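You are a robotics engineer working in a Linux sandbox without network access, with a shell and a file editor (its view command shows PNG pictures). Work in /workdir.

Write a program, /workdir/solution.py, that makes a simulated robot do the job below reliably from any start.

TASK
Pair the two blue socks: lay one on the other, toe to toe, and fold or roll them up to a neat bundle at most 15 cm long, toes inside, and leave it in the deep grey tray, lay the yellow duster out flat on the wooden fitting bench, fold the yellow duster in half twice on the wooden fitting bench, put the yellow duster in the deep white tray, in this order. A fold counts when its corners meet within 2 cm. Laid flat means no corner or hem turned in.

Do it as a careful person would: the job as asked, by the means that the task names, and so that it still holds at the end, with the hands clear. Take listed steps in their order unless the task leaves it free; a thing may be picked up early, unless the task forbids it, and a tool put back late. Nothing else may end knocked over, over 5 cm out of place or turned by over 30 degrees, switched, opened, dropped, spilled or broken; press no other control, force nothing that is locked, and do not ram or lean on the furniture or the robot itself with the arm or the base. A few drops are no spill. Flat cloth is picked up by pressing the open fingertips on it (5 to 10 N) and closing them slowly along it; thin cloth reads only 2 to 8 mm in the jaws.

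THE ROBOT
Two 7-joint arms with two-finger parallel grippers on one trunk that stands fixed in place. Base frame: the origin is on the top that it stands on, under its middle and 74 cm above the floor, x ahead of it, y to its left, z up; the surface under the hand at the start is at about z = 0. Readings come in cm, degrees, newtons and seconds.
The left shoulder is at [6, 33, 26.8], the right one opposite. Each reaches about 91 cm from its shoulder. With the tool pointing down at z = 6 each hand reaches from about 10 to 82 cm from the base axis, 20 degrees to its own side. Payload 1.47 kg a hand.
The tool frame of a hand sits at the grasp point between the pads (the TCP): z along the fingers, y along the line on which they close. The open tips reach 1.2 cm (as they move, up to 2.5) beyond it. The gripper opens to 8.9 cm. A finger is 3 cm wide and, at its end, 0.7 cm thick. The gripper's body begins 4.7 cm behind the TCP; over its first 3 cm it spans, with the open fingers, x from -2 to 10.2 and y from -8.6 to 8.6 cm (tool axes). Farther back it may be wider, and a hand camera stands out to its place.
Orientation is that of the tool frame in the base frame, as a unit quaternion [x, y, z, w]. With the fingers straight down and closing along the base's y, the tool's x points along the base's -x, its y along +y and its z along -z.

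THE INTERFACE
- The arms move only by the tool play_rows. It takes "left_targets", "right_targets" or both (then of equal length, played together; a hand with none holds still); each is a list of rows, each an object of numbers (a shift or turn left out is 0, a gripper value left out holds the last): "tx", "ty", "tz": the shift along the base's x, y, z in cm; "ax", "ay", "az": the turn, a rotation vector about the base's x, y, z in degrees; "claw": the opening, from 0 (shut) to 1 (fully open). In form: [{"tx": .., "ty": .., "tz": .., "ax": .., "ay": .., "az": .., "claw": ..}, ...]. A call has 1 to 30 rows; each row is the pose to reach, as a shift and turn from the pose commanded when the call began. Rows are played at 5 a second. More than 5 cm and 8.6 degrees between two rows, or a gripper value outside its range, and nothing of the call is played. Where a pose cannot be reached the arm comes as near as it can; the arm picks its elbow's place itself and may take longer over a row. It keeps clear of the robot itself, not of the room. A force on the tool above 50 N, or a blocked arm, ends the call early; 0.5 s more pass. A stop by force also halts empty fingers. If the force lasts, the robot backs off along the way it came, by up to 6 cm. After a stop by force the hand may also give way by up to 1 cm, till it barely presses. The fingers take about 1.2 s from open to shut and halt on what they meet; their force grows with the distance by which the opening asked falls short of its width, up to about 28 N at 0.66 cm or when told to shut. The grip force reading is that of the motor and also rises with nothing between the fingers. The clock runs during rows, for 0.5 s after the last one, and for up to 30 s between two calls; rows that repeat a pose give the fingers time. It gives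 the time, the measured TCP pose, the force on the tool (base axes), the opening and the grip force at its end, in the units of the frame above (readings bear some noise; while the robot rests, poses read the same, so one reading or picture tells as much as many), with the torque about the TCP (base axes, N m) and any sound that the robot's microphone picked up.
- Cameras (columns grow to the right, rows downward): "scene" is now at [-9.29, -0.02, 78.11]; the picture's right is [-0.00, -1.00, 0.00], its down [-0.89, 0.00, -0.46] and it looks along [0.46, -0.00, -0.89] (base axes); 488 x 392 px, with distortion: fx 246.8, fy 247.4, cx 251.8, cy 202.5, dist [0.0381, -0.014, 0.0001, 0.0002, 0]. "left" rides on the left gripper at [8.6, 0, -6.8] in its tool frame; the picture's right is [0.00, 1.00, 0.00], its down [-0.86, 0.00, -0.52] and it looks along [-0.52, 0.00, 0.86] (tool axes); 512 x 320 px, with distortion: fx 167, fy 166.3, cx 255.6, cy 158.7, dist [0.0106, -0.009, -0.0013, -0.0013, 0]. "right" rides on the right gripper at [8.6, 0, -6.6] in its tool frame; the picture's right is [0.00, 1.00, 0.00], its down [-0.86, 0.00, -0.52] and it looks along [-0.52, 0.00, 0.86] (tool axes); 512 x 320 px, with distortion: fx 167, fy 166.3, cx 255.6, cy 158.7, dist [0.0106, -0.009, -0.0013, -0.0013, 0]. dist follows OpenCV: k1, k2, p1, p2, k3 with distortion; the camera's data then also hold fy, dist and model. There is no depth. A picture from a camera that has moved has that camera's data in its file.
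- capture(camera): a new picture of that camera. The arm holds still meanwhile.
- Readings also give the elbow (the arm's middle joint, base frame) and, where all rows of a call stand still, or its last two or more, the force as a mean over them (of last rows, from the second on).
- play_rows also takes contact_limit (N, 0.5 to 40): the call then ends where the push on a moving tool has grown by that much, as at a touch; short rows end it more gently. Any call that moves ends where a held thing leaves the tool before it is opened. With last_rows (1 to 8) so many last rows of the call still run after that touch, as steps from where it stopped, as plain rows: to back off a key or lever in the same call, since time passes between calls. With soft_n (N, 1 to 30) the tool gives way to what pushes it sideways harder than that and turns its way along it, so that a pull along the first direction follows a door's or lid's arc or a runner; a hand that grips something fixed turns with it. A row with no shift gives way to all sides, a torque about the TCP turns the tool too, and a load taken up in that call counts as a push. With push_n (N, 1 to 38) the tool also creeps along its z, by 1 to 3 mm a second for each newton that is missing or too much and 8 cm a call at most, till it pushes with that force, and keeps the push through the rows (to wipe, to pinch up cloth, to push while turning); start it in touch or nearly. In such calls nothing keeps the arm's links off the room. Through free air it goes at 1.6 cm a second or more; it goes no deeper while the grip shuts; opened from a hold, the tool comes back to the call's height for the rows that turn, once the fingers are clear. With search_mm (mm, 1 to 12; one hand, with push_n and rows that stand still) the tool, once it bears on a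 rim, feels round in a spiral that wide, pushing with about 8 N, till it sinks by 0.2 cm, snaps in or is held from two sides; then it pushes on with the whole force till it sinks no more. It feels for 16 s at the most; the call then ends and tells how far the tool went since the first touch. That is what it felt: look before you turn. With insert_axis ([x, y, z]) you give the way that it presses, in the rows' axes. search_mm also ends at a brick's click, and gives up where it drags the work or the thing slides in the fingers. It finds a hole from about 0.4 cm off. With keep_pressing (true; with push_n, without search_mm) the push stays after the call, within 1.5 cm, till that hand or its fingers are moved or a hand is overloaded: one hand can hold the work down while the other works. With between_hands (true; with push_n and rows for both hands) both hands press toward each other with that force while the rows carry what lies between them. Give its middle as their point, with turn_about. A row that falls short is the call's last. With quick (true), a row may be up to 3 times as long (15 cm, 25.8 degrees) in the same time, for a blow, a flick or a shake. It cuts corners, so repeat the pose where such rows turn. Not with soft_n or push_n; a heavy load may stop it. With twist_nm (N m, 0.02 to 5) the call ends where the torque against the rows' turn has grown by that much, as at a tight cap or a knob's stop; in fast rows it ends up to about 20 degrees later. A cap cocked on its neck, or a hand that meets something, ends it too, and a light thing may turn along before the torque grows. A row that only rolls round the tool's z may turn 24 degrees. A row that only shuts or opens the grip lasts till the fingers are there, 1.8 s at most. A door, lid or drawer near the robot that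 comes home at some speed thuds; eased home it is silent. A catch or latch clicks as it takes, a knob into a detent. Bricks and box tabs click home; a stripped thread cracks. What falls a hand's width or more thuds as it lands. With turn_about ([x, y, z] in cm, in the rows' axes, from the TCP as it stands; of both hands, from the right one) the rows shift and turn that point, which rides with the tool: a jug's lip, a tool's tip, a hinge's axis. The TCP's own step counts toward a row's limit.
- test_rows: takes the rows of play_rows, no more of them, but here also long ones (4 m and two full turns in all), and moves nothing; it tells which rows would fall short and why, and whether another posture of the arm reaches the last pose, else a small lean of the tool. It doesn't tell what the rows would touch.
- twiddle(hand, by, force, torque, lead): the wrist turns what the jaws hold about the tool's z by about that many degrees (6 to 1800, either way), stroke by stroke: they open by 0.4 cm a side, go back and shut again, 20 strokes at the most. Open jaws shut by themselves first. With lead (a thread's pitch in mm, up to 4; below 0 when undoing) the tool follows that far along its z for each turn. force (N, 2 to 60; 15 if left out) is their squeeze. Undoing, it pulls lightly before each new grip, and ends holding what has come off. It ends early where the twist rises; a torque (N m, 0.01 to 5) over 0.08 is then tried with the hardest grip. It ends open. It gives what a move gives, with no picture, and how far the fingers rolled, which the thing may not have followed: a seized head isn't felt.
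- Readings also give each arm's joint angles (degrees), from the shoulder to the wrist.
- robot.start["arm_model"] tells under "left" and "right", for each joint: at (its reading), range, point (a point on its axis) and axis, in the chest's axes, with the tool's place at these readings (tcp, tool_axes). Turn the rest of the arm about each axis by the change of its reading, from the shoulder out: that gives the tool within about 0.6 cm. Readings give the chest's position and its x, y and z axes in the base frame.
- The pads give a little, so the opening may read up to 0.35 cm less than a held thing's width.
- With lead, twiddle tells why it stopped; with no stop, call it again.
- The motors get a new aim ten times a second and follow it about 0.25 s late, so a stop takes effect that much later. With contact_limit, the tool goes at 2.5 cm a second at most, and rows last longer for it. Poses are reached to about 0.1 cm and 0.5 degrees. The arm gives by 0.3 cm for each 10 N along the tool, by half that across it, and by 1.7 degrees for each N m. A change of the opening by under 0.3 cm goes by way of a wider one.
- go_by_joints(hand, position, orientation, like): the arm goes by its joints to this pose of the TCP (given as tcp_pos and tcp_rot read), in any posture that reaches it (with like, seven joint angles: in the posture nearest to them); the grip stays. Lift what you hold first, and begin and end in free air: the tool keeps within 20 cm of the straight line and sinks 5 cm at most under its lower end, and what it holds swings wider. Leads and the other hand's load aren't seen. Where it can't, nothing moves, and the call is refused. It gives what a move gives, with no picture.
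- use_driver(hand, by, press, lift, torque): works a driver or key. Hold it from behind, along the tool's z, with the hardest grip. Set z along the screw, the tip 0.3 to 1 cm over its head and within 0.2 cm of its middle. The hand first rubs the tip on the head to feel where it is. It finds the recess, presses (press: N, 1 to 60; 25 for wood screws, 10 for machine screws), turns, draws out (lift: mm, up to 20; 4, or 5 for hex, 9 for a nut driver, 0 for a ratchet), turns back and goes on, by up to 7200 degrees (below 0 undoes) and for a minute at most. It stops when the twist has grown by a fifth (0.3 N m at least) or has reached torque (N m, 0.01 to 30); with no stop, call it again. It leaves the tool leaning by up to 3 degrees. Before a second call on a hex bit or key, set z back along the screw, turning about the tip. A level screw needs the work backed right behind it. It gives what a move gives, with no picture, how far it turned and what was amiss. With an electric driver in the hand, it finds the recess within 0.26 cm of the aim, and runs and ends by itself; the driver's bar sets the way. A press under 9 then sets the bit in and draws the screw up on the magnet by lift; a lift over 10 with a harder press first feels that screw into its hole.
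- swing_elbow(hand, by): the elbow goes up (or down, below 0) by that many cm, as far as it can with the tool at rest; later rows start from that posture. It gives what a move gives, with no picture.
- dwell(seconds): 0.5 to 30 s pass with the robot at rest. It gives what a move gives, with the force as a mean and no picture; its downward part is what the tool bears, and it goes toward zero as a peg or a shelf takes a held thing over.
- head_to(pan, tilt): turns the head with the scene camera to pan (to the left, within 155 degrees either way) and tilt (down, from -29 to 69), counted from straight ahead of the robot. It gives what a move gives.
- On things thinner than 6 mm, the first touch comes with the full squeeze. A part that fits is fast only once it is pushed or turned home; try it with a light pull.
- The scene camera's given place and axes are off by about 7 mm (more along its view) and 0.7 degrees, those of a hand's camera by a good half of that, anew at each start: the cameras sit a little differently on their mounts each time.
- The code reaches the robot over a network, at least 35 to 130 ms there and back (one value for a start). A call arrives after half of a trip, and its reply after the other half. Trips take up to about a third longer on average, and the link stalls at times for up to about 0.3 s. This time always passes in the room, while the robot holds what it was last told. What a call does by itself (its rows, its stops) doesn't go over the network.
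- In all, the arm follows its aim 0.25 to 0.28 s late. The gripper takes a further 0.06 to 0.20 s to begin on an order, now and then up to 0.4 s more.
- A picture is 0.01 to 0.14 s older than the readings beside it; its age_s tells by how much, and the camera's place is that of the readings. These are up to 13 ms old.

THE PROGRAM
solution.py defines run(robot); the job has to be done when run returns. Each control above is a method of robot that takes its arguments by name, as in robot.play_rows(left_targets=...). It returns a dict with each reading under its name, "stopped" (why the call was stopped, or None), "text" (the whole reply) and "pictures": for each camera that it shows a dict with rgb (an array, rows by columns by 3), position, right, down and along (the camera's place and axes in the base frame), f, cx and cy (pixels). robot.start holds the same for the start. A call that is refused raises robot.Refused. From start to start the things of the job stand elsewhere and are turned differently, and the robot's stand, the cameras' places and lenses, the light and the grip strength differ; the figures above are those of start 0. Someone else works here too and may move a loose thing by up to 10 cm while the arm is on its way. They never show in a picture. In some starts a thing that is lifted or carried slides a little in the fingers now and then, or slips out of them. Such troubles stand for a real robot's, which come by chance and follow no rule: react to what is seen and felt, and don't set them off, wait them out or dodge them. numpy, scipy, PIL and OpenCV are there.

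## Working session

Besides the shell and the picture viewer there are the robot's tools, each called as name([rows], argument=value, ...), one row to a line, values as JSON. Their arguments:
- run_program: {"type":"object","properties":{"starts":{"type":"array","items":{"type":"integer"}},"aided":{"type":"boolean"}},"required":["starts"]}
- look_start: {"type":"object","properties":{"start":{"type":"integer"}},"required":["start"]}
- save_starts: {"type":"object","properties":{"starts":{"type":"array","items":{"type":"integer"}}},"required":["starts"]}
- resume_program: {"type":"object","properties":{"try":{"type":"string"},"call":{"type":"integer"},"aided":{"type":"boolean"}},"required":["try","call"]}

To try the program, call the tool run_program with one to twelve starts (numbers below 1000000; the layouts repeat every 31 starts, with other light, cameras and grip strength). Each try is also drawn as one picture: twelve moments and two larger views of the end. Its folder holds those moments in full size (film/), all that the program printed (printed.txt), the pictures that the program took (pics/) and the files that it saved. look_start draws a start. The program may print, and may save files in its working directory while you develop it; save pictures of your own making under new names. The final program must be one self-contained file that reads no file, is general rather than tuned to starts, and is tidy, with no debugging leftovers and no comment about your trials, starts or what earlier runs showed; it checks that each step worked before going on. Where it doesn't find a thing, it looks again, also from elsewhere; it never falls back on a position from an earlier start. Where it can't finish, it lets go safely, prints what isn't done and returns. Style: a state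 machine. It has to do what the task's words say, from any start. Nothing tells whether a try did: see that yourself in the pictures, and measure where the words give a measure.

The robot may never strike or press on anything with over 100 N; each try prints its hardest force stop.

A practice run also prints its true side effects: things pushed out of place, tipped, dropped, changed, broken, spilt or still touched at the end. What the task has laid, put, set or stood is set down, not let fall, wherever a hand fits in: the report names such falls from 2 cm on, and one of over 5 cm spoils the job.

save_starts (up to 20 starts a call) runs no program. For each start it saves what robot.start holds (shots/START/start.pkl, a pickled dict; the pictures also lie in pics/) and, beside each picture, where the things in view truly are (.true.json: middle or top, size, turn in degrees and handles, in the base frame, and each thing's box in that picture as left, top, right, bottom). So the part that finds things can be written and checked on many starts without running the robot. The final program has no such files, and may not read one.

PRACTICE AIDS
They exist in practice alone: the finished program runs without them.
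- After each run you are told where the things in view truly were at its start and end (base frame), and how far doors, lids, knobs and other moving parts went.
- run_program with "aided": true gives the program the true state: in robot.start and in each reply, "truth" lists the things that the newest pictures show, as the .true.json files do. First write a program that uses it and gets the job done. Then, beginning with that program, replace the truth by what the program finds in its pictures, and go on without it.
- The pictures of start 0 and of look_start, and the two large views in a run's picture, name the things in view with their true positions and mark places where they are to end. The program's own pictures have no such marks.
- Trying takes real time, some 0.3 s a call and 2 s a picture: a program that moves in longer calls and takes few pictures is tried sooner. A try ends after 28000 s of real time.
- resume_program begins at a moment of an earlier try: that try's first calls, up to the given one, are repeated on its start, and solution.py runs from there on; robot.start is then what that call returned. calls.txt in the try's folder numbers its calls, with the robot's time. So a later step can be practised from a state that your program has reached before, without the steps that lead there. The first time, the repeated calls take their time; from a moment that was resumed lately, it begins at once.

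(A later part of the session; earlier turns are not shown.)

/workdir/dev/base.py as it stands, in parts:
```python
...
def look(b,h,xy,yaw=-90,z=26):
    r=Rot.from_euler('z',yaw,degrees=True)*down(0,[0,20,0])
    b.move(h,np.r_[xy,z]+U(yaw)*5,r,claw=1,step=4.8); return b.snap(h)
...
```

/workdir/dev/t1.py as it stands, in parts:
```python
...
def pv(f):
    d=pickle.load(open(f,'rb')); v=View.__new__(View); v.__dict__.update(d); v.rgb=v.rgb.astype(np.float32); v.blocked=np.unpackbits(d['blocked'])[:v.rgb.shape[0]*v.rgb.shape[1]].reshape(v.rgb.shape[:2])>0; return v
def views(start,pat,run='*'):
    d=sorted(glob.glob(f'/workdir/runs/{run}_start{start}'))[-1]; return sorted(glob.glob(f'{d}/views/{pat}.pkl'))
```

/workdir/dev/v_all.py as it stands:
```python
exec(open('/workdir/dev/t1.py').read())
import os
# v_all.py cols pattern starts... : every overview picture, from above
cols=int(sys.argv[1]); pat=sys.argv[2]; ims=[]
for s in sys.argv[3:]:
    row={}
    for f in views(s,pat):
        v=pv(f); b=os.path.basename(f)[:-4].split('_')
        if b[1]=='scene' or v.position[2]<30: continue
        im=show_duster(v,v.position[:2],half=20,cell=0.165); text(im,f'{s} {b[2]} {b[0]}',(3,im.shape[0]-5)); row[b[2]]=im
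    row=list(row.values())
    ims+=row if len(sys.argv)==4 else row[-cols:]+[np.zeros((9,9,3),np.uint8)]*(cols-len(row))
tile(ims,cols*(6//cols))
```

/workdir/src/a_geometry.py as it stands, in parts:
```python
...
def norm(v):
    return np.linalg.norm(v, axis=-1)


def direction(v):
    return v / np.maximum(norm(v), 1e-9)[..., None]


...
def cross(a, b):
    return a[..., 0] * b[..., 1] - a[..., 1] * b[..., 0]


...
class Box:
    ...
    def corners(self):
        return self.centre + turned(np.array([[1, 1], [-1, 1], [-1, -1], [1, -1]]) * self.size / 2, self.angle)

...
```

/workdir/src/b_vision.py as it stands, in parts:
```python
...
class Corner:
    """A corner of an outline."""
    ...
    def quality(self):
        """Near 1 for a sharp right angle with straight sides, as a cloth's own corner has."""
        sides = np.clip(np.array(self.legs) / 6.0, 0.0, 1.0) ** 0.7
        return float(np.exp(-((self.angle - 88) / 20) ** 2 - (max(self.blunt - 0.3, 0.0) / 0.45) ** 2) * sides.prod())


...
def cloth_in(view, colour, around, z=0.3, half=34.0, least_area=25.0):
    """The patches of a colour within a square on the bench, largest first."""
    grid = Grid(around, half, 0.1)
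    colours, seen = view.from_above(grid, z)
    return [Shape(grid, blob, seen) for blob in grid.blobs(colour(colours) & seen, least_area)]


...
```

```bash
cd /workdir; python dev/v_all.py 6 '*' 38 9 14; cat > /tmp/a.py <<'E'
exec(open('/workdir/dev/t1.py').read())
for s in (38,9):
    for f in views(s,'*look[1-4]'):
        v=pv(f)
        if v.position[2]<30 or 'scene' in f: continue
        sh=cloth_in(v,is_yellow,v.position[:2])[0]
        cs=sorted(sorted(sh.corners(),key=Corner.quality)[-4:],key=lambda c:c.index); p=np.array([c.xy for c in cs]); sides=np.roll(p,-1,0)-p
        print(s,f[-18:],sh.whole,round(sh.area),[round(c.quality(),2) for c in cs],norm(sides), cross(direction(sides)[:, None], sh.outline - p[:, None]).min(axis=0))
E
python /tmp/a.py
```

```text
38 013_left_look1.pkl True 480 [1.0, 0.91, 0.75, 0.95] [26.78 15.99 19.32 26.85] [-0.08 -0.05 -0.06 -0.08 -0.1  -0.12 -0.14 -0.15 -0.12 -0.11 -0.13 -0.15 -0.17 -0.19 -0.21 -0.23 -0.25 -0.27 -0.3  -0.32 -0.34 -0.36 -0.37 -0.34 -0.33 -0.34
 -0.31 -0.29 -0.31 -0.33 -0.34 -0.32 -0.3  -0.31 -0.33 -0.36 -0.38 -0.4  -0.42 -0.44 -0.46 -0.48 -0.5  -0.53 -0.55 -0.57 -0.57 -0.53 -0.53 -0.55 -0.57 -0.58
 -0.54 -0.54 -0.56 -0.58 -0.6  -0.62 -0.6  -0.57 -0.59 -0.61 -0.61 -0.58 -0.57 -0.59 -0.61 -0.6  -0.56 -0.58 -0.59 -0.55 -0.54 -0.56 -0.55 -0.52 -0.52 -0.52
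 -0.48 -0.48 -0.45 -0.43 -0.44 -0.42 -0.4  -0.41 -0.39 -0.36 -0.33 -0.3  -0.3  -0.27 -0.25 -0.21 -0.2  -0.19 -0.15 -0.14 -0.1  -0.08 -0.04 -0.02  0.01  0.03
  0.07  0.09  0.12  0.13  0.12  0.16  0.16  0.14  0.12  0.1   0.09  0.13  0.14  0.12  0.09  0.07  0.05  0.03  0.01  0.02  0.06  0.05  0.03  0.07  0.08  0.07
  0.06 -0.12 -0.25 -0.36 -0.45 -0.51 -0.6  -0.69 -0.75 -0.83 -0.9  -0.97 -1.07 -1.18 -1.25 -1.31 -1.41 -1.52 -1.63 -1.74 -1.85 -1.99 -2.14 -2.25 -2.36 -2.47
 -2.58 -2.69 -2.8  -2.91 -3.02 -3.13 -3.23 -3.34 -3.42 -3.47 -3.51 -3.49 -3.42 -3.34 -3.28 -3.24 -3.2  -3.16 -3.15 -3.15 -3.16 -3.17 -3.17 -3.16 -3.12 -3.05
 -2.98 -2.91 -2.83 -2.75 -2.67 -2.59 -2.51 -2.42 -2.33 -2.25 -2.17 -2.09 -2.01 -1.93 -1.86 -1.77 -1.7  -1.62 -1.56 -1.52 -1.46 -1.38 -1.33 -1.29 -1.24 -1.2
 -1.14 -1.06 -1.01 -0.97 -0.93 -0.88 -0.84 -0.77 -0.7  -0.65 -0.61 -0.57 -0.52 -0.47 -0.4  -0.32 -0.23 -0.13 -0.03  0.05  0.13  0.19  0.22  0.23  0.23  0.24
  0.24  0.23  0.22  0.22  0.23  0.25  0.25  0.23  0.21  0.18  0.16  0.14  0.12  0.1   0.08  0.08  0.07  0.06  0.08  0.09  0.08  0.07  0.07  0.05  0.03  0.01
 -0.01 -0.02 -0.    0.01  0.02  0.04  0.04  0.05  0.06  0.1   0.18  0.28  0.22  0.2   0.19  0.17  0.2   0.23  0.27  0.31  0.35  0.39  0.44  0.49  0.54  0.59
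  0.63  0.67  0.69  0.72  0.75  0.76  0.74  0.73  0.71  0.68  0.65  0.64  0.62  0.58  0.56  0.51  0.47  0.45  0.44  0.42  0.41  0.4   0.41  0.42  0.39  0.28
  0.13 -0.03 -0.2  -0.38 -0.55 -0.72 -0.88 -1.03 -1.17 -1.26 -1.33 -1.35 -1.31 -1.27 -1.22 -1.17 -1.14 -1.11 -1.09 -1.05 -1.01 -0.97 -0.93 -0.9  -0.88 -0.87
 -0.84 -0.8  -0.78 -0.74 -0.69 -0.65 -0.59 -0.52 -0.46 -0.41 -0.35 -0.25 -0.14 -0.05  0.07  0.2   0.35  0.45  0.47  0.54  0.63  0.72  0.81  0.91  1.01  1.1
  1.2   1.3   1.41  1.53  1.65  1.76  1.85  1.95  2.07  2.16  2.26  2.37  2.47  2.56  2.65  2.75  2.86  2.98  3.1   3.2   3.3   3.41  3.53  3.62  3.72  3.83
  3.95  4.05  4.13  4.22  4.32  4.42  4.49  4.55  4.58  4.6   4.62  4.59  4.52  4.41  4.3   4.19  4.07  3.94  3.81  3.66  3.52  3.39  3.23  3.09  2.95  2.8
  2.64  2.48  2.32  2.16  2.01  1.85  1.69  1.53  1.37  1.21  1.06  0.92  0.79  0.68  0.6   0.52  0.45  0.4   0.32  0.27  0.24  0.22  0.19  0.17  0.18  0.2
  0.18  0.15  0.13  0.14  0.17  0.18  0.21  0.19  0.17  0.14  0.11  0.09  0.06  0.03  0.04  0.07  0.05  0.03  0.06  0.07  0.11  0.19  0.08 -0.01 -0.08]
38 030_left_look2.pkl True 810 [1.0, 0.9, 0.97, 0.98] [29.26 27.86 29.73 27.31] [ 0.06  0.06  0.05  0.07  0.1   0.11  0.12  0.14  0.17  0.18  0.19  0.2   0.2   0.22  0.22  0.23  0.25  0.26  0.29  0.3   0.31  0.32  0.33  0.34  0.35  0.36
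  0.37  0.38  0.39  0.4   0.41  0.43  0.46  0.47  0.48  0.49  0.5   0.51  0.52  0.53  0.54  0.55  0.56  0.57  0.58  0.59  0.59  0.61  0.62  0.65  0.66  0.67
  0.66  0.66  0.67  0.67  0.66  0.66  0.65  0.65  0.64  0.65  0.65  0.65  0.64  0.65  0.66  0.64  0.65  0.62  0.6   0.61  0.59  0.59  0.56  0.56  0.55  0.55
  0.53  0.49  0.48  0.47  0.47  0.46  0.45  0.45  0.4   0.39  0.39  0.37  0.38  0.36  0.36  0.32  0.3   0.3   0.28  0.29  0.25  0.19  0.17  0.17  0.15  0.16
  0.12  0.09  0.09  0.06  0.05  0.05  0.04  0.03  0.    0.    0.01  0.02  0.03  0.04  0.05  0.06  0.06  0.05  0.04  0.04  0.03  0.02  0.02  0.01  0.01 -0.03
 -0.05 -0.04 -0.    0.12  0.08  0.06  0.06  0.03  0.03  0.01  0.02  0.02  0.05  0.07  0.08  0.09  0.1   0.11  0.12  0.13  0.11  0.12  0.12  0.13  0.11  0.12
  0.1   0.11  0.12  0.11  0.1   0.11  0.12  0.11  0.11  0.09  0.09  0.08  0.08  0.09  0.1   0.08  0.08  0.07  0.07  0.08  0.08  0.04  0.05  0.05  0.06  0.07
  0.06  0.06  0.07  0.08  0.09  0.08  0.07  0.07  0.06  0.06  0.03  0.03  0.01  0.01  0.   -0.   -0.01 -0.01 -0.02 -0.03 -0.02 -0.01 -0.   -0.   -0.01 -0.
  0.01  0.01  0.02  0.    0.01  0.02  0.03  0.03  0.01 -0.01 -0.01 -0.02 -0.02 -0.03 -0.03 -0.02 -0.03 -0.03 -0.04 -0.07 -0.07 -0.08 -0.08 -0.1  -0.09 -0.08
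 -0.07 -0.06 -0.06 -0.05 -0.04 -0.03 -0.02 -0.01 -0.01 -0.02 -0.01 -0.01 -0.02 -0.02 -0.01 -0.01 -0.02 -0.01 -0.    0.    0.01 -0.    0.    0.01  0.02  0.03
  0.02  0.02  0.01  0.    0.01  0.02  0.03  0.02 -0.01 -0.01  0.    0.   -0.01 -0.    0.01  0.02  0.03  0.06  0.14  0.08  0.01 -0.02 -0.01 -0.05 -0.09 -0.1
 -0.1  -0.14 -0.15 -0.16 -0.2  -0.21 -0.21 -0.22 -0.22 -0.24 -0.24 -0.25 -0.25 -0.26 -0.25 -0.24 -0.22 -0.21 -0.22 -0.22 -0.21 -0.19 -0.18 -0.18 -0.19 -0.17
 -0.16 -0.17 -0.16 -0.15 -0.14 -0.15 -0.15 -0.16 -0.15 -0.16 -0.16 -0.17 -0.16 -0.18 -0.22 -0.22 -0.24 -0.28 -0.28 -0.29 -0.31 -0.31 -0.33 -0.34 -0.34 -0.34
 -0.35 -0.38 -0.37 -0.39 -0.41 -0.39 -0.38 -0.4  -0.42 -0.4  -0.38 -0.35 -0.35 -0.35 -0.35 -0.36 -0.35 -0.33 -0.32 -0.32 -0.35 -0.34 -0.3  -0.29 -0.28 -0.3
 -0.31 -0.31 -0.32 -0.32 -0.32 -0.31 -0.3  -0.29 -0.28 -0.29 -0.28 -0.29 -0.28 -0.27 -0.27 -0.28 -0.26 -0.24 -0.21 -0.19 -0.19 -0.2  -0.19 -0.2  -0.19 -0.18
 -0.17 -0.15 -0.17 -0.16 -0.18 -0.2  -0.18 -0.17 -0.18 -0.18 -0.16 -0.15 -0.14 -0.12 -0.11 -0.1  -0.09 -0.1  -0.09 -0.08 -0.07 -0.05 -0.04 -0.02  0.02  0.09
  0.21  0.19  0.11  0.07  0.07  0.04  0.02  0.02  0.    0.01  0.02  0.06  0.09  0.09  0.1   0.1   0.11  0.12  0.12  0.13  0.13  0.12  0.12  0.14  0.14  0.13
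  0.13  0.14  0.12  0.12  0.12  0.12  0.1   0.11  0.12  0.12  0.13  0.13  0.14  0.15  0.19  0.21  0.22  0.23  0.23  0.24  0.25  0.25  0.25  0.23  0.23  0.21
  0.21  0.19  0.19  0.2   0.2   0.21  0.21  0.22  0.23  0.23  0.23  0.21  0.22  0.22  0.23  0.23  0.24  0.24  0.25  0.25  0.26  0.27  0.25  0.25  0.25  0.25
  0.23  0.23  0.21  0.22  0.22  0.23  0.23  0.24  0.24  0.25  0.25  0.25  0.22  0.21  0.2   0.19  0.18  0.17  0.17  0.18  0.18  0.21  0.24  0.26  0.24  0.24
  0.21  0.19  0.18  0.17  0.17  0.18  0.16  0.16  0.16  0.17  0.18  0.18  0.19  0.19  0.2   0.2   0.18  0.15  0.15  0.13  0.13  0.11  0.12  0.12  0.13  0.13
  0.14  0.16  0.18  0.18  0.17  0.16  0.15  0.1   0.09  0.07  0.04  0.04  0.   -0.01 -0.01  0.01  0.05  0.14  0.14  0.08]
38 047_left_look3.pkl True 812 [0.99, 0.92, 0.96, 1.0] [29.18 27.92 29.45 27.44] [ 0.02  0.03  0.02  0.03  0.04  0.03  0.03  0.03  0.03  0.04  0.05  0.06  0.07  0.09  0.1   0.1   0.09  0.1   0.09  0.09  0.08  0.09  0.1   0.1   0.09  0.1
  0.12  0.11  0.11  0.12  0.13  0.15  0.18  0.2   0.21  0.22  0.24  0.25  0.24  0.24  0.24  0.23  0.23  0.23  0.24  0.25  0.24  0.24  0.23  0.24  0.23  0.23
  0.24  0.25  0.26  0.28  0.29  0.27  0.28  0.29  0.31  0.32  0.31  0.31  0.3   0.3   0.31  0.32  0.31  0.32  0.31  0.31  0.3   0.3   0.28  0.24  0.25  0.23
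  0.24  0.22  0.2   0.21  0.19  0.2   0.19  0.19  0.17  0.16  0.16  0.15  0.15  0.14  0.14  0.13  0.14  0.13  0.13  0.09  0.07  0.07  0.04  0.04  0.03  0.03
  0.03  0.03  0.02  0.02  0.02  0.01  0.01  0.    0.01 -0.    0.03  0.05  0.04  0.04  0.03  0.03  0.02  0.03  0.02  0.02  0.01  0.02  0.03  0.03 -0.   -0.
 -0.01 -0.01  0.01  0.08  0.21  0.15  0.09  0.06  0.07  0.03  0.03  0.02  0.02  0.06  0.07  0.08  0.09  0.12  0.14  0.15  0.14  0.14  0.15  0.16  0.14  0.15
  0.13  0.14  0.12  0.13  0.14  0.14  0.13  0.13  0.12  0.12  0.09  0.08  0.09  0.1   0.11  0.11  0.1   0.1   0.09  0.1   0.11  0.12  0.13  0.14  0.13  0.13
  0.14  0.15  0.16  0.19  0.2   0.19  0.19  0.16  0.15  0.15  0.14  0.14  0.13  0.13  0.12  0.12  0.08  0.06  0.06  0.05  0.07  0.1   0.11  0.12  0.12  0.11
  0.12  0.12  0.13  0.11  0.12  0.13  0.12  0.12  0.13  0.14  0.11  0.1   0.1   0.09  0.09  0.08  0.08  0.06  0.07  0.05  0.06  0.04  0.05  0.03  0.04  0.05
  0.06  0.07  0.08  0.08  0.07  0.08  0.09  0.08  0.08  0.07  0.07  0.05  0.03  0.03  0.04  0.04  0.03  0.03  0.02  0.02  0.01  0.04  0.06  0.04  0.05  0.06
  0.06  0.05  0.04  0.01  0.02  0.02  0.03  0.01  0.02  0.    0.01  0.02  0.03  0.04  0.01  0.    0.01  0.03  0.1   0.14  0.02 -0.01 -0.02 -0.04 -0.04 -0.06
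 -0.09 -0.09 -0.11 -0.15 -0.14 -0.16 -0.18 -0.17 -0.21 -0.23 -0.22 -0.2  -0.21 -0.21 -0.21 -0.21 -0.2  -0.18 -0.19 -0.18 -0.17 -0.16 -0.17 -0.17 -0.18 -0.16
 -0.15 -0.16 -0.18 -0.17 -0.16 -0.14 -0.13 -0.15 -0.19 -0.18 -0.19 -0.19 -0.2  -0.24 -0.24 -0.23 -0.22 -0.25 -0.28 -0.27 -0.29 -0.3  -0.3  -0.31 -0.3  -0.33
 -0.33 -0.34 -0.33 -0.34 -0.33 -0.34 -0.34 -0.32 -0.31 -0.32 -0.32 -0.33 -0.32 -0.33 -0.32 -0.31 -0.3  -0.31 -0.3  -0.31 -0.3  -0.29 -0.29 -0.32 -0.31 -0.29
 -0.29 -0.3  -0.29 -0.3  -0.3  -0.3  -0.29 -0.28 -0.28 -0.28 -0.27 -0.25 -0.24 -0.23 -0.21 -0.22 -0.21 -0.2  -0.19 -0.22 -0.22 -0.21 -0.2  -0.21 -0.18 -0.15
 -0.14 -0.13 -0.14 -0.14 -0.15 -0.13 -0.12 -0.12 -0.12 -0.12 -0.12 -0.11 -0.1  -0.11 -0.1  -0.09 -0.08 -0.09 -0.08 -0.06 -0.07 -0.06 -0.03 -0.01  0.01  0.03
  0.12  0.25  0.21  0.15  0.1   0.06  0.05  0.03  0.01  0.01  0.03  0.06  0.07  0.09  0.11  0.12  0.12  0.13  0.14  0.15  0.15  0.14  0.14  0.14  0.15  0.15
  0.16  0.17  0.15  0.15  0.16  0.16  0.14  0.14  0.12  0.13  0.13  0.13  0.12  0.12  0.13  0.14  0.14  0.15  0.16  0.17  0.17  0.18  0.19  0.19  0.2   0.21
  0.21  0.22  0.23  0.22  0.21  0.22  0.22  0.23  0.24  0.24  0.25  0.26  0.26  0.25  0.25  0.24  0.23  0.21  0.18  0.18  0.17  0.17  0.17  0.17  0.16  0.16
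  0.17  0.16  0.15  0.16  0.16  0.14  0.15  0.15  0.15  0.14  0.13  0.12  0.12  0.08  0.08  0.06  0.06  0.06  0.07  0.05  0.05  0.06  0.07  0.07  0.06  0.06
  0.04  0.04  0.02  0.02  0.01  0.   -0.01 -0.02 -0.01 -0.    0.01  0.03  0.05  0.06  0.06  0.07  0.08  0.08  0.09  0.07  0.07  0.05  0.06  0.09  0.1   0.12
  0.16  0.19  0.22  0.21  0.2   0.18  0.16  0.15  0.11  0.06  0.01 -0.   -0.02 -0.05 -0.04 -0.03  0.02  0.14  0.05]
38 064_left_look4.pkl True 813 [0.98, 0.92, 0.93, 0.88] [29.33 27.94 29.75 27.43] [ 0.07  0.08  0.07  0.1   0.14  0.16  0.18  0.21  0.25  0.29  0.31  0.33  0.36  0.38  0.39  0.4   0.42  0.43  0.42  0.42  0.41  0.41  0.42  0.43  0.44  0.45
  0.47  0.46  0.46  0.5   0.49  0.49  0.5   0.51  0.52  0.53  0.52  0.53  0.54  0.55  0.56  0.57  0.57  0.57  0.58  0.59  0.57  0.58  0.59  0.59  0.58  0.59
  0.61  0.62  0.62  0.61  0.62  0.63  0.63  0.62  0.62  0.59  0.59  0.58  0.58  0.57  0.57  0.56  0.54  0.55  0.56  0.55  0.55  0.54  0.5   0.46  0.46  0.44
  0.43  0.43  0.42  0.42  0.38  0.36  0.36  0.33  0.33  0.32  0.32  0.33  0.34  0.31  0.27  0.28  0.25  0.21  0.22  0.21  0.21  0.19  0.17  0.17  0.14  0.14
  0.12  0.1   0.11  0.09  0.1   0.11  0.11  0.11  0.1   0.07  0.08  0.09  0.09  0.06  0.06  0.07  0.07  0.06  0.07  0.05  0.06  0.05  0.05  0.02  0.01  0.01
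  0.01  0.02  0.05  0.15  0.21  0.16  0.1   0.05  0.   -0.01 -0.01 -0.02 -0.01 -0.02  0.01  0.03  0.02  0.03  0.04  0.05  0.06  0.05  0.06  0.07  0.07  0.04
  0.04  0.05  0.06  0.05  0.06  0.04  0.05  0.04  0.04  0.02  0.01  0.01  0.    0.01  0.03  0.01 -0.01  0.    0.01  0.01  0.01  0.02  0.03  0.02  0.02  0.03
  0.05  0.06  0.07  0.08  0.05  0.05  0.04  0.04  0.04  0.03  0.03  0.    0.01 -0.01 -0.   -0.01 -0.01 -0.03 -0.04 -0.01  0.01 -0.    0.01  0.02  0.02  0.01
  0.02  0.04  0.05  0.05  0.04  0.05  0.04  0.04  0.03  0.04  0.05  0.05  0.05  0.04  0.   -0.01 -0.01 -0.02 -0.02 -0.03 -0.02 -0.03 -0.03 -0.04 -0.03 -0.01
 -0.    0.01  0.02  0.03  0.05  0.04  0.04  0.05  0.06  0.02 -0.    0.   -0.01 -0.   -0.01 -0.01 -0.03 -0.04 -0.04 -0.05 -0.04 -0.03 -0.02 -0.01 -0.02 -0.01
  0.    0.   -0.   -0.   -0.01 -0.01 -0.02 -0.01 -0.02 -0.02 -0.03 -0.02 -0.    0.01  0.01  0.    0.01  0.04  0.11  0.14  0.03 -0.02 -0.04 -0.03 -0.04 -0.04
 -0.07 -0.1  -0.09 -0.12 -0.15 -0.14 -0.17 -0.17 -0.17 -0.17 -0.18 -0.2  -0.19 -0.2  -0.2  -0.21 -0.2  -0.18 -0.18 -0.19 -0.18 -0.19 -0.17 -0.16 -0.16 -0.16
 -0.15 -0.14 -0.16 -0.17 -0.16 -0.17 -0.16 -0.17 -0.17 -0.18 -0.17 -0.18 -0.17 -0.2  -0.23 -0.22 -0.23 -0.22 -0.25 -0.26 -0.26 -0.28 -0.28 -0.29 -0.28 -0.29
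 -0.28 -0.3  -0.31 -0.31 -0.32 -0.31 -0.32 -0.31 -0.29 -0.29 -0.3  -0.29 -0.3  -0.28 -0.27 -0.29 -0.3  -0.29 -0.28 -0.28 -0.28 -0.28 -0.28 -0.29 -0.31 -0.3
 -0.31 -0.3  -0.29 -0.28 -0.29 -0.28 -0.26 -0.27 -0.27 -0.27 -0.26 -0.23 -0.22 -0.23 -0.22 -0.23 -0.22 -0.23 -0.22 -0.2  -0.21 -0.21 -0.19 -0.18 -0.19 -0.18
 -0.17 -0.15 -0.14 -0.12 -0.12 -0.12 -0.11 -0.1  -0.1  -0.1  -0.1  -0.1  -0.09 -0.08 -0.08 -0.08 -0.09 -0.08 -0.09 -0.08 -0.07 -0.05 -0.04  0.    0.05  0.1
  0.18  0.29  0.2   0.14  0.09  0.04  0.04  0.05  0.06  0.04  0.05  0.06  0.07  0.08  0.08  0.09  0.1   0.11  0.12  0.13  0.14  0.15  0.16  0.19  0.19  0.18
  0.18  0.17  0.18  0.19  0.18  0.17  0.16  0.16  0.15  0.15  0.15  0.16  0.15  0.16  0.19  0.18  0.18  0.18  0.2   0.2   0.21  0.23  0.26  0.25  0.25  0.24
  0.24  0.24  0.25  0.23  0.25  0.28  0.29  0.29  0.27  0.28  0.26  0.27  0.28  0.27  0.27  0.26  0.25  0.25  0.24  0.23  0.22  0.23  0.24  0.23  0.23  0.22
  0.22  0.22  0.23  0.24  0.25  0.26  0.24  0.24  0.22  0.2   0.21  0.22  0.2   0.17  0.18  0.19  0.2   0.21  0.22  0.23  0.23  0.21  0.19  0.19  0.18  0.19
  0.2   0.2   0.21  0.22  0.22  0.21  0.22  0.22  0.21  0.21  0.22  0.25  0.27  0.28  0.27  0.27  0.26  0.25  0.25  0.21  0.22  0.2   0.2   0.21  0.22  0.23
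  0.24  0.25  0.26  0.25  0.24  0.24  0.19  0.17  0.17  0.12  0.07  0.05  0.05  0.04  0.04  0.03  0.06  0.14  0.21  0.11]
9 013_left_look1.pkl True 480 [0.97, 0.72, 0.72, 0.94] [26.83 15.94 19.3  27.3 ] [-0.11 -0.1  -0.14 -0.15 -0.15 -0.18 -0.2  -0.19 -0.22 -0.26 -0.26 -0.27 -0.31 -0.35 -0.35 -0.36 -0.4  -0.44 -0.47 -0.46 -0.49 -0.52 -0.51 -0.51 -0.5  -0.51
 -0.5  -0.48 -0.47 -0.48 -0.47 -0.49 -0.49 -0.5  -0.54 -0.54 -0.54 -0.58 -0.61 -0.6  -0.62 -0.63 -0.63 -0.67 -0.71 -0.72 -0.72 -0.74 -0.73 -0.74 -0.73 -0.74
 -0.73 -0.71 -0.7  -0.71 -0.7  -0.72 -0.72 -0.72 -0.72 -0.71 -0.69 -0.67 -0.66 -0.67 -0.65 -0.64 -0.62 -0.6  -0.59 -0.58 -0.58 -0.58 -0.58 -0.56 -0.55 -0.53
 -0.51 -0.5  -0.48 -0.45 -0.42 -0.4  -0.36 -0.33 -0.32 -0.3  -0.27 -0.22 -0.19 -0.17 -0.15 -0.14 -0.12 -0.11 -0.11 -0.1  -0.08 -0.07 -0.05 -0.03 -0.02 -0.05
 -0.04 -0.03 -0.02 -0.02  0.    0.04  0.06  0.09  0.11  0.11  0.12  0.14  0.14  0.14  0.14  0.1   0.06  0.05  0.05  0.03  0.03  0.02  0.01  0.01  0.01  0.05
  0.1   0.18  0.03 -0.14 -0.23 -0.32 -0.41 -0.5  -0.61 -0.69 -0.8  -0.91 -1.   -1.1  -1.2  -1.27 -1.33 -1.38 -1.43 -1.52 -1.6  -1.65 -1.7  -1.78 -1.87 -1.96
 -2.08 -2.21 -2.34 -2.46 -2.59 -2.72 -2.85 -2.95 -3.03 -3.07 -3.07 -3.03 -2.97 -2.89 -2.82 -2.78 -2.77 -2.78 -2.79 -2.78 -2.76 -2.74 -2.7  -2.65 -2.59 -2.53
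 -2.47 -2.4  -2.32 -2.23 -2.13 -2.04 -1.97 -1.91 -1.85 -1.82 -1.79 -1.74 -1.7  -1.67 -1.65 -1.59 -1.51 -1.44 -1.36 -1.3  -1.24 -1.16 -1.08 -1.   -0.92 -0.82
 -0.73 -0.65 -0.59 -0.53 -0.46 -0.4  -0.36 -0.31 -0.28 -0.26 -0.25 -0.25 -0.27 -0.26 -0.25 -0.23 -0.21 -0.19 -0.16 -0.11 -0.08 -0.06 -0.04 -0.02 -0.01  0.01
  0.03  0.03  0.01  0.01  0.02  0.02  0.    0.01  0.02  0.04  0.06  0.07  0.09  0.11  0.12  0.1   0.09  0.1   0.09  0.07  0.05  0.03  0.03  0.01  0.   -0.01
 -0.02 -0.01  0.    0.02  0.04  0.06  0.07  0.09  0.12  0.19  0.32  0.34  0.3   0.29  0.3   0.31  0.34  0.39  0.44  0.49  0.55  0.63  0.7   0.75  0.8   0.87
  0.95  1.01  1.04  1.06  1.08  1.1   1.08  1.07  1.06  1.03  0.99  0.95  0.91  0.86  0.82  0.78  0.76  0.75  0.73  0.72  0.7   0.69  0.66  0.59  0.45  0.3
  0.12 -0.05 -0.22 -0.38 -0.53 -0.7  -0.84 -0.95 -1.01 -1.02 -0.99 -0.95 -0.94 -0.92 -0.89 -0.88 -0.87 -0.85 -0.82 -0.81 -0.8  -0.79 -0.76 -0.74 -0.72 -0.68
 -0.63 -0.59 -0.58 -0.55 -0.5  -0.45 -0.4  -0.35 -0.3  -0.22 -0.14 -0.07  0.02  0.15  0.29  0.47  0.54  0.58  0.62  0.67  0.74  0.83  0.9   1.    1.12  1.25
  1.36  1.47  1.57  1.68  1.78  1.89  1.99  2.1   2.2   2.31  2.41  2.52  2.62  2.73  2.83  2.94  3.04  3.16  3.29  3.41  3.52  3.62  3.73  3.83  3.94  4.04
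  4.15  4.26  4.39  4.51  4.6   4.67  4.72  4.7   4.66  4.59  4.49  4.39  4.26  4.13  3.98  3.84  3.71  3.56  3.42  3.27  3.13  2.98  2.85  2.71  2.56  2.41
  2.27  2.11  1.95  1.79  1.66  1.52  1.37  1.22  1.08  0.95  0.83  0.71  0.6   0.51  0.45  0.4   0.36  0.31  0.27  0.23  0.24  0.22  0.18  0.17  0.17  0.14
  0.12  0.13  0.13  0.16  0.19  0.18  0.19  0.17  0.13  0.12  0.13  0.09  0.04  0.01  0.02  0.01  0.02  0.02  0.03  0.1   0.16  0.03 -0.05 -0.1 ]
9 030_left_look2.pkl True 816 [1.0, 0.88, 0.98, 1.0] [29.29 27.74 29.82 27.45] [ 0.06  0.06  0.05  0.06  0.07  0.08  0.09  0.1   0.13  0.14  0.16  0.16  0.17  0.19  0.22  0.23  0.24  0.22  0.23  0.24  0.25  0.26  0.24  0.24  0.25  0.26
  0.27  0.28  0.3   0.33  0.34  0.37  0.39  0.4   0.41  0.42  0.42  0.43  0.45  0.45  0.45  0.42  0.42  0.43  0.44  0.44  0.45  0.47  0.5   0.51  0.52  0.53
  0.54  0.55  0.53  0.54  0.55  0.54  0.53  0.54  0.55  0.56  0.56  0.55  0.55  0.54  0.54  0.53  0.53  0.54  0.54  0.53  0.52  0.49  0.49  0.47  0.45  0.45
  0.41  0.41  0.4   0.4   0.38  0.36  0.36  0.34  0.35  0.36  0.37  0.37  0.35  0.33  0.33  0.3   0.29  0.28  0.28  0.26  0.22  0.21  0.2   0.16  0.15  0.13
  0.11  0.11  0.08  0.07  0.07  0.08  0.09  0.1   0.12  0.15  0.14  0.14  0.15  0.15  0.14  0.14  0.13  0.13  0.11  0.06  0.06  0.04  0.02  0.02  0.01  0.01
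 -0.01  0.    0.07  0.21  0.15  0.09  0.04 -0.01 -0.01 -0.03 -0.03 -0.04 -0.04 -0.04 -0.03 -0.04 -0.04 -0.03 -0.02 -0.01 -0.01  0.    0.01  0.   -0.    0.
  0.01 -0.02 -0.03 -0.03 -0.02 -0.01 -0.01 -0.02 -0.01 -0.01  0.    0.01 -0.02 -0.03 -0.03 -0.02 -0.01 -0.    0.01 -0.01 -0.01 -0.02 -0.02 -0.01 -0.01 -0.02
 -0.02 -0.01 -0.    0.01  0.01  0.02  0.03  0.02  0.02  0.01  0.   -0.01 -0.04 -0.04 -0.05 -0.05 -0.07 -0.06 -0.06 -0.05 -0.04 -0.03 -0.03 -0.04 -0.04 -0.05
 -0.05 -0.04 -0.04 -0.06 -0.05 -0.04 -0.05 -0.05 -0.07 -0.07 -0.08 -0.08 -0.09 -0.1  -0.1  -0.11 -0.12 -0.13 -0.12 -0.11 -0.1  -0.09 -0.08 -0.09 -0.1  -0.09
 -0.08 -0.07 -0.06 -0.05 -0.05 -0.04 -0.03 -0.02 -0.02 -0.05 -0.06 -0.07 -0.12 -0.12 -0.1  -0.09 -0.1  -0.1  -0.12 -0.12 -0.13 -0.11 -0.08 -0.08 -0.07 -0.06
 -0.05 -0.05 -0.06 -0.06 -0.05 -0.06 -0.06 -0.05 -0.05 -0.06 -0.06 -0.05 -0.02 -0.    0.01  0.02  0.04  0.09  0.18  0.09  0.03 -0.01 -0.02 -0.02 -0.07 -0.1
 -0.09 -0.12 -0.13 -0.13 -0.13 -0.13 -0.17 -0.19 -0.19 -0.2  -0.18 -0.17 -0.18 -0.2  -0.19 -0.18 -0.17 -0.15 -0.14 -0.13 -0.12 -0.13 -0.12 -0.11 -0.09 -0.08
 -0.09 -0.09 -0.07 -0.06 -0.09 -0.1  -0.1  -0.1  -0.1  -0.14 -0.16 -0.16 -0.19 -0.18 -0.2  -0.24 -0.24 -0.25 -0.28 -0.27 -0.3  -0.3  -0.31 -0.33 -0.33 -0.34
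 -0.33 -0.36 -0.37 -0.37 -0.37 -0.36 -0.35 -0.36 -0.35 -0.34 -0.33 -0.32 -0.32 -0.35 -0.34 -0.33 -0.31 -0.3  -0.31 -0.31 -0.31 -0.31 -0.3  -0.29 -0.3  -0.29
 -0.3  -0.3  -0.28 -0.27 -0.26 -0.25 -0.24 -0.25 -0.24 -0.22 -0.21 -0.2  -0.19 -0.18 -0.19 -0.18 -0.16 -0.18 -0.22 -0.22 -0.21 -0.19 -0.18 -0.17 -0.15 -0.14
 -0.14 -0.15 -0.13 -0.12 -0.11 -0.1  -0.11 -0.11 -0.13 -0.14 -0.13 -0.11 -0.1  -0.09 -0.07 -0.08 -0.08 -0.07 -0.05 -0.04 -0.03 -0.01  0.    0.04  0.09  0.21
  0.16  0.09  0.04  0.03  0.02  0.01  0.02  0.03  0.04  0.06  0.08  0.09  0.12  0.11  0.1   0.1   0.09  0.09  0.1   0.11  0.11  0.12  0.12  0.13  0.14  0.13
  0.12  0.13  0.13  0.14  0.15  0.16  0.16  0.16  0.14  0.14  0.13  0.13  0.14  0.14  0.15  0.16  0.15  0.14  0.14  0.12  0.13  0.13  0.14  0.15  0.15  0.16
  0.17  0.17  0.2   0.22  0.22  0.23  0.23  0.22  0.22  0.2   0.2   0.21  0.2   0.19  0.19  0.17  0.18  0.18  0.19  0.19  0.18  0.18  0.16  0.16  0.14  0.14
  0.12  0.12  0.13  0.14  0.14  0.13  0.13  0.13  0.14  0.14  0.14  0.13  0.13  0.14  0.12  0.12  0.13  0.13  0.14  0.15  0.15  0.13  0.13  0.1   0.08  0.08
  0.04  0.04  0.05  0.05  0.06  0.07  0.08  0.08  0.09  0.11  0.13  0.12  0.12  0.12  0.12  0.08  0.02 -0.03 -0.07 -0.07 -0.08 -0.07 -0.04 -0.03 -0.01  0.01
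  0.02  0.02  0.03  0.04  0.04  0.05  0.02 -0.   -0.   -0.02 -0.02 -0.04 -0.04 -0.05 -0.03  0.01  0.08  0.2   0.14  0.09]
9 047_left_look3.pkl True 815 [0.99, 0.9, 0.98, 0.96] [29.21 27.87 29.88 27.5 ] [ 0.14  0.11  0.08  0.08  0.08  0.1   0.1   0.11  0.14  0.17  0.2   0.21  0.24  0.26  0.28  0.31  0.32  0.33  0.32  0.32  0.31  0.31  0.3   0.29  0.29  0.28
  0.29  0.3   0.31  0.32  0.34  0.37  0.38  0.39  0.4   0.41  0.42  0.42  0.43  0.44  0.45  0.46  0.44  0.44  0.43  0.44  0.45  0.45  0.48  0.5   0.49  0.49
  0.5   0.53  0.55  0.56  0.56  0.55  0.54  0.54  0.54  0.55  0.56  0.57  0.55  0.56  0.57  0.56  0.56  0.55  0.54  0.53  0.5   0.5   0.49  0.49  0.48  0.48
  0.46  0.44  0.44  0.4   0.4   0.38  0.36  0.36  0.35  0.35  0.36  0.36  0.35  0.34  0.31  0.31  0.3   0.3   0.28  0.26  0.26  0.21  0.19  0.19  0.15  0.12
  0.12  0.09  0.06  0.06  0.04  0.05  0.03  0.04  0.05  0.06  0.07  0.07  0.08  0.09  0.08  0.08  0.07  0.07  0.08  0.08  0.06  0.04  0.04  0.    0.01  0.01
  0.02  0.    0.01  0.03  0.1   0.23  0.12  0.06  0.04  0.04 -0.01 -0.02 -0.02 -0.03 -0.03 -0.04 -0.01  0.01  0.02  0.03  0.03  0.02  0.02  0.01  0.02  0.02
  0.03  0.01  0.02  0.    0.01 -0.01 -0.   -0.02 -0.01 -0.03 -0.03 -0.04 -0.03 -0.02 -0.01 -0.    0.01  0.01 -0.    0.01  0.02  0.01  0.01  0.02  0.03  0.04
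  0.07  0.08  0.07  0.08  0.09  0.1   0.1   0.07  0.06  0.06  0.05  0.05  0.02  0.02  0.    0.01  0.02  0.02  0.01  0.02  0.03  0.04  0.05  0.06  0.05  0.05
  0.05  0.03  0.04  0.06  0.06  0.07  0.06  0.06  0.03  0.02  0.01  0.01  0.01 -0.   -0.   -0.01 -0.01 -0.02 -0.01 -0.   -0.02 -0.02 -0.03 -0.03 -0.04 -0.04
 -0.03 -0.01  0.02  0.01  0.01  0.02  0.03  0.04  0.03  0.03  0.02  0.02  0.01 -0.03 -0.04 -0.01 -0.01 -0.04 -0.04 -0.05 -0.05 -0.06 -0.06 -0.05 -0.04 -0.03
 -0.03 -0.04 -0.04 -0.05 -0.05 -0.06 -0.05 -0.04 -0.03 -0.03 -0.04 -0.03 -0.02 -0.01 -0.    0.01  0.01 -0.    0.04  0.13  0.13  0.04  0.02  0.02 -0.02 -0.04
 -0.03 -0.07 -0.09 -0.09 -0.12 -0.14 -0.14 -0.17 -0.16 -0.18 -0.2  -0.18 -0.17 -0.16 -0.15 -0.16 -0.15 -0.13 -0.12 -0.1  -0.11 -0.11 -0.09 -0.08 -0.09 -0.09
 -0.1  -0.09 -0.1  -0.09 -0.1  -0.09 -0.1  -0.1  -0.11 -0.1  -0.11 -0.13 -0.13 -0.16 -0.19 -0.18 -0.19 -0.18 -0.21 -0.21 -0.22 -0.24 -0.24 -0.25 -0.24 -0.25
 -0.24 -0.26 -0.28 -0.27 -0.3  -0.3  -0.3  -0.3  -0.31 -0.3  -0.31 -0.31 -0.31 -0.31 -0.3  -0.28 -0.29 -0.29 -0.3  -0.29 -0.3  -0.29 -0.3  -0.3  -0.28 -0.27
 -0.28 -0.27 -0.26 -0.26 -0.26 -0.26 -0.26 -0.26 -0.27 -0.25 -0.24 -0.23 -0.22 -0.23 -0.22 -0.23 -0.22 -0.23 -0.22 -0.21 -0.19 -0.18 -0.19 -0.18 -0.19 -0.19
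 -0.19 -0.19 -0.18 -0.16 -0.15 -0.13 -0.12 -0.14 -0.15 -0.15 -0.16 -0.14 -0.13 -0.13 -0.13 -0.09 -0.07 -0.06 -0.07 -0.06 -0.05 -0.04 -0.05 -0.04 -0.02 -0.
  0.06  0.18  0.22  0.16  0.1   0.06  0.05  0.04  0.03  0.02  0.02  0.05  0.09  0.1   0.11  0.12  0.12  0.11  0.13  0.15  0.16  0.16  0.17  0.18  0.19  0.2
  0.18  0.18  0.19  0.19  0.18  0.18  0.16  0.16  0.17  0.18  0.19  0.17  0.17  0.16  0.15  0.14  0.14  0.13  0.12  0.13  0.15  0.18  0.18  0.21  0.23  0.24
  0.23  0.22  0.21  0.18  0.18  0.19  0.2   0.21  0.24  0.25  0.26  0.27  0.27  0.28  0.26  0.26  0.24  0.22  0.22  0.17  0.15  0.15  0.16  0.17  0.18  0.19
  0.22  0.22  0.21  0.21  0.19  0.2   0.21  0.19  0.19  0.2   0.2   0.17  0.16  0.15  0.14  0.14  0.13  0.16  0.17  0.18  0.17  0.16  0.17  0.18  0.19  0.18
  0.17  0.17  0.15  0.16  0.17  0.15  0.15  0.14  0.14  0.14  0.15  0.16  0.15  0.14  0.15  0.16  0.17  0.17  0.15  0.15  0.14  0.14  0.1   0.1   0.1   0.11
  0.12  0.12  0.13  0.14  0.15  0.16  0.14  0.14  0.12  0.07  0.04  0.04  0.01 -0.    0.    0.02  0.05  0.07  0.13  0.23]
9 064_left_look4.pkl True 817 [0.95, 0.92, 0.98, 0.96] [29.42 27.9  29.86 27.53] [ 0.1   0.09  0.08  0.08  0.07  0.09  0.12  0.13  0.14  0.16  0.2   0.23  0.24  0.27  0.29  0.3   0.31  0.32  0.33  0.33  0.32  0.32  0.31  0.32  0.33  0.32
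  0.32  0.32  0.34  0.34  0.35  0.37  0.4   0.41  0.43  0.44  0.47  0.49  0.5   0.51  0.52  0.53  0.53  0.55  0.55  0.55  0.54  0.55  0.56  0.57  0.58  0.59
  0.59  0.58  0.59  0.6   0.58  0.59  0.6   0.6   0.59  0.6   0.61  0.6   0.59  0.6   0.61  0.58  0.57  0.58  0.59  0.58  0.58  0.59  0.59  0.56  0.55  0.54
  0.49  0.49  0.48  0.45  0.45  0.46  0.46  0.43  0.43  0.41  0.42  0.43  0.43  0.42  0.42  0.41  0.41  0.42  0.41  0.37  0.36  0.35  0.32  0.32  0.29  0.26
  0.26  0.23  0.19  0.19  0.17  0.15  0.16  0.17  0.18  0.19  0.2   0.19  0.19  0.18  0.17  0.17  0.16  0.16  0.13  0.13  0.12  0.12  0.1   0.07  0.08  0.06
  0.07  0.04  0.03  0.04  0.1   0.23  0.21  0.15  0.09  0.04  0.01  0.01 -0.02 -0.02 -0.03 -0.03 -0.02 -0.    0.03  0.04  0.05  0.06  0.05  0.05  0.05  0.04
  0.04  0.03  0.03  0.02  0.02  0.01  0.01 -0.    0.   -0.03 -0.03 -0.04 -0.04 -0.03 -0.02 -0.01 -0.01 -0.02 -0.02 -0.03 -0.03 -0.04 -0.03 -0.02 -0.01  0.
  0.01  0.02  0.03  0.04  0.05  0.06  0.05  0.02  0.03 -0.01 -0.01 -0.02 -0.02 -0.03 -0.06 -0.05 -0.07 -0.06 -0.05 -0.04 -0.03 -0.02 -0.01  0.   -0.   -0.01
 -0.01 -0.02 -0.01  0.   -0.01 -0.01 -0.02 -0.02 -0.03 -0.03 -0.04 -0.04 -0.05 -0.05 -0.06 -0.06 -0.06 -0.07 -0.07 -0.08 -0.07 -0.06 -0.07 -0.07 -0.08 -0.08
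 -0.07 -0.06 -0.04 -0.01 -0.01 -0.02 -0.01  0.01 -0.01 -0.01 -0.01 -0.02 -0.02 -0.03 -0.04 -0.08 -0.09 -0.09 -0.1  -0.09 -0.08 -0.09 -0.09 -0.08 -0.07 -0.06
 -0.05 -0.04 -0.05 -0.05 -0.06 -0.06 -0.05 -0.04 -0.06 -0.05 -0.07 -0.06 -0.04 -0.04 -0.02 -0.01 -0.    0.01  0.02  0.03  0.08  0.19  0.07  0.01  0.01 -0.01
 -0.02 -0.02 -0.06 -0.08 -0.08 -0.11 -0.1  -0.12 -0.14 -0.13 -0.14 -0.14 -0.15 -0.14 -0.13 -0.13 -0.13 -0.12 -0.11 -0.1  -0.09 -0.1  -0.09 -0.07 -0.08 -0.08
 -0.08 -0.08 -0.07 -0.06 -0.07 -0.07 -0.09 -0.13 -0.12 -0.11 -0.1  -0.13 -0.13 -0.14 -0.17 -0.16 -0.19 -0.2  -0.2  -0.2  -0.2  -0.21 -0.21 -0.25 -0.26 -0.26
 -0.27 -0.26 -0.27 -0.26 -0.25 -0.26 -0.28 -0.28 -0.29 -0.28 -0.27 -0.26 -0.27 -0.27 -0.28 -0.27 -0.28 -0.28 -0.29 -0.28 -0.29 -0.29 -0.3  -0.29 -0.28 -0.27
 -0.28 -0.28 -0.29 -0.27 -0.26 -0.27 -0.27 -0.25 -0.24 -0.26 -0.25 -0.23 -0.22 -0.21 -0.23 -0.24 -0.24 -0.27 -0.27 -0.26 -0.24 -0.23 -0.22 -0.2  -0.19 -0.19
 -0.2  -0.19 -0.2  -0.19 -0.18 -0.17 -0.16 -0.17 -0.16 -0.14 -0.14 -0.15 -0.15 -0.15 -0.12 -0.11 -0.12 -0.1  -0.09 -0.08 -0.07 -0.08 -0.07 -0.06 -0.04 -0.03
 -0.02  0.02  0.1   0.22  0.2   0.14  0.09  0.06  0.06  0.04  0.05  0.06  0.07  0.07  0.08  0.11  0.13  0.14  0.15  0.15  0.16  0.17  0.18  0.19  0.2   0.2
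  0.18  0.16  0.16  0.17  0.18  0.19  0.2   0.19  0.16  0.16  0.17  0.17  0.18  0.19  0.19  0.18  0.18  0.16  0.16  0.15  0.17  0.19  0.2   0.21  0.22  0.22
  0.23  0.24  0.25  0.26  0.24  0.24  0.23  0.23  0.21  0.22  0.25  0.26  0.28  0.3   0.29  0.29  0.27  0.25  0.24  0.2   0.18  0.18  0.16  0.17  0.18  0.18
  0.19  0.2   0.21  0.22  0.2   0.2   0.21  0.21  0.2   0.2   0.21  0.2   0.17  0.17  0.15  0.15  0.14  0.14  0.13  0.14  0.16  0.17  0.18  0.19  0.18  0.18
  0.17  0.16  0.16  0.14  0.15  0.16  0.15  0.15  0.15  0.16  0.12  0.12  0.12  0.13  0.14  0.15  0.16  0.16  0.17  0.18  0.16  0.14  0.14  0.12  0.12  0.11
  0.11  0.12  0.13  0.14  0.14  0.15  0.16  0.15  0.14  0.14  0.13  0.12  0.07  0.03  0.03  0.02  0.02  0.    0.01  0.05  0.11  0.2 ]
```

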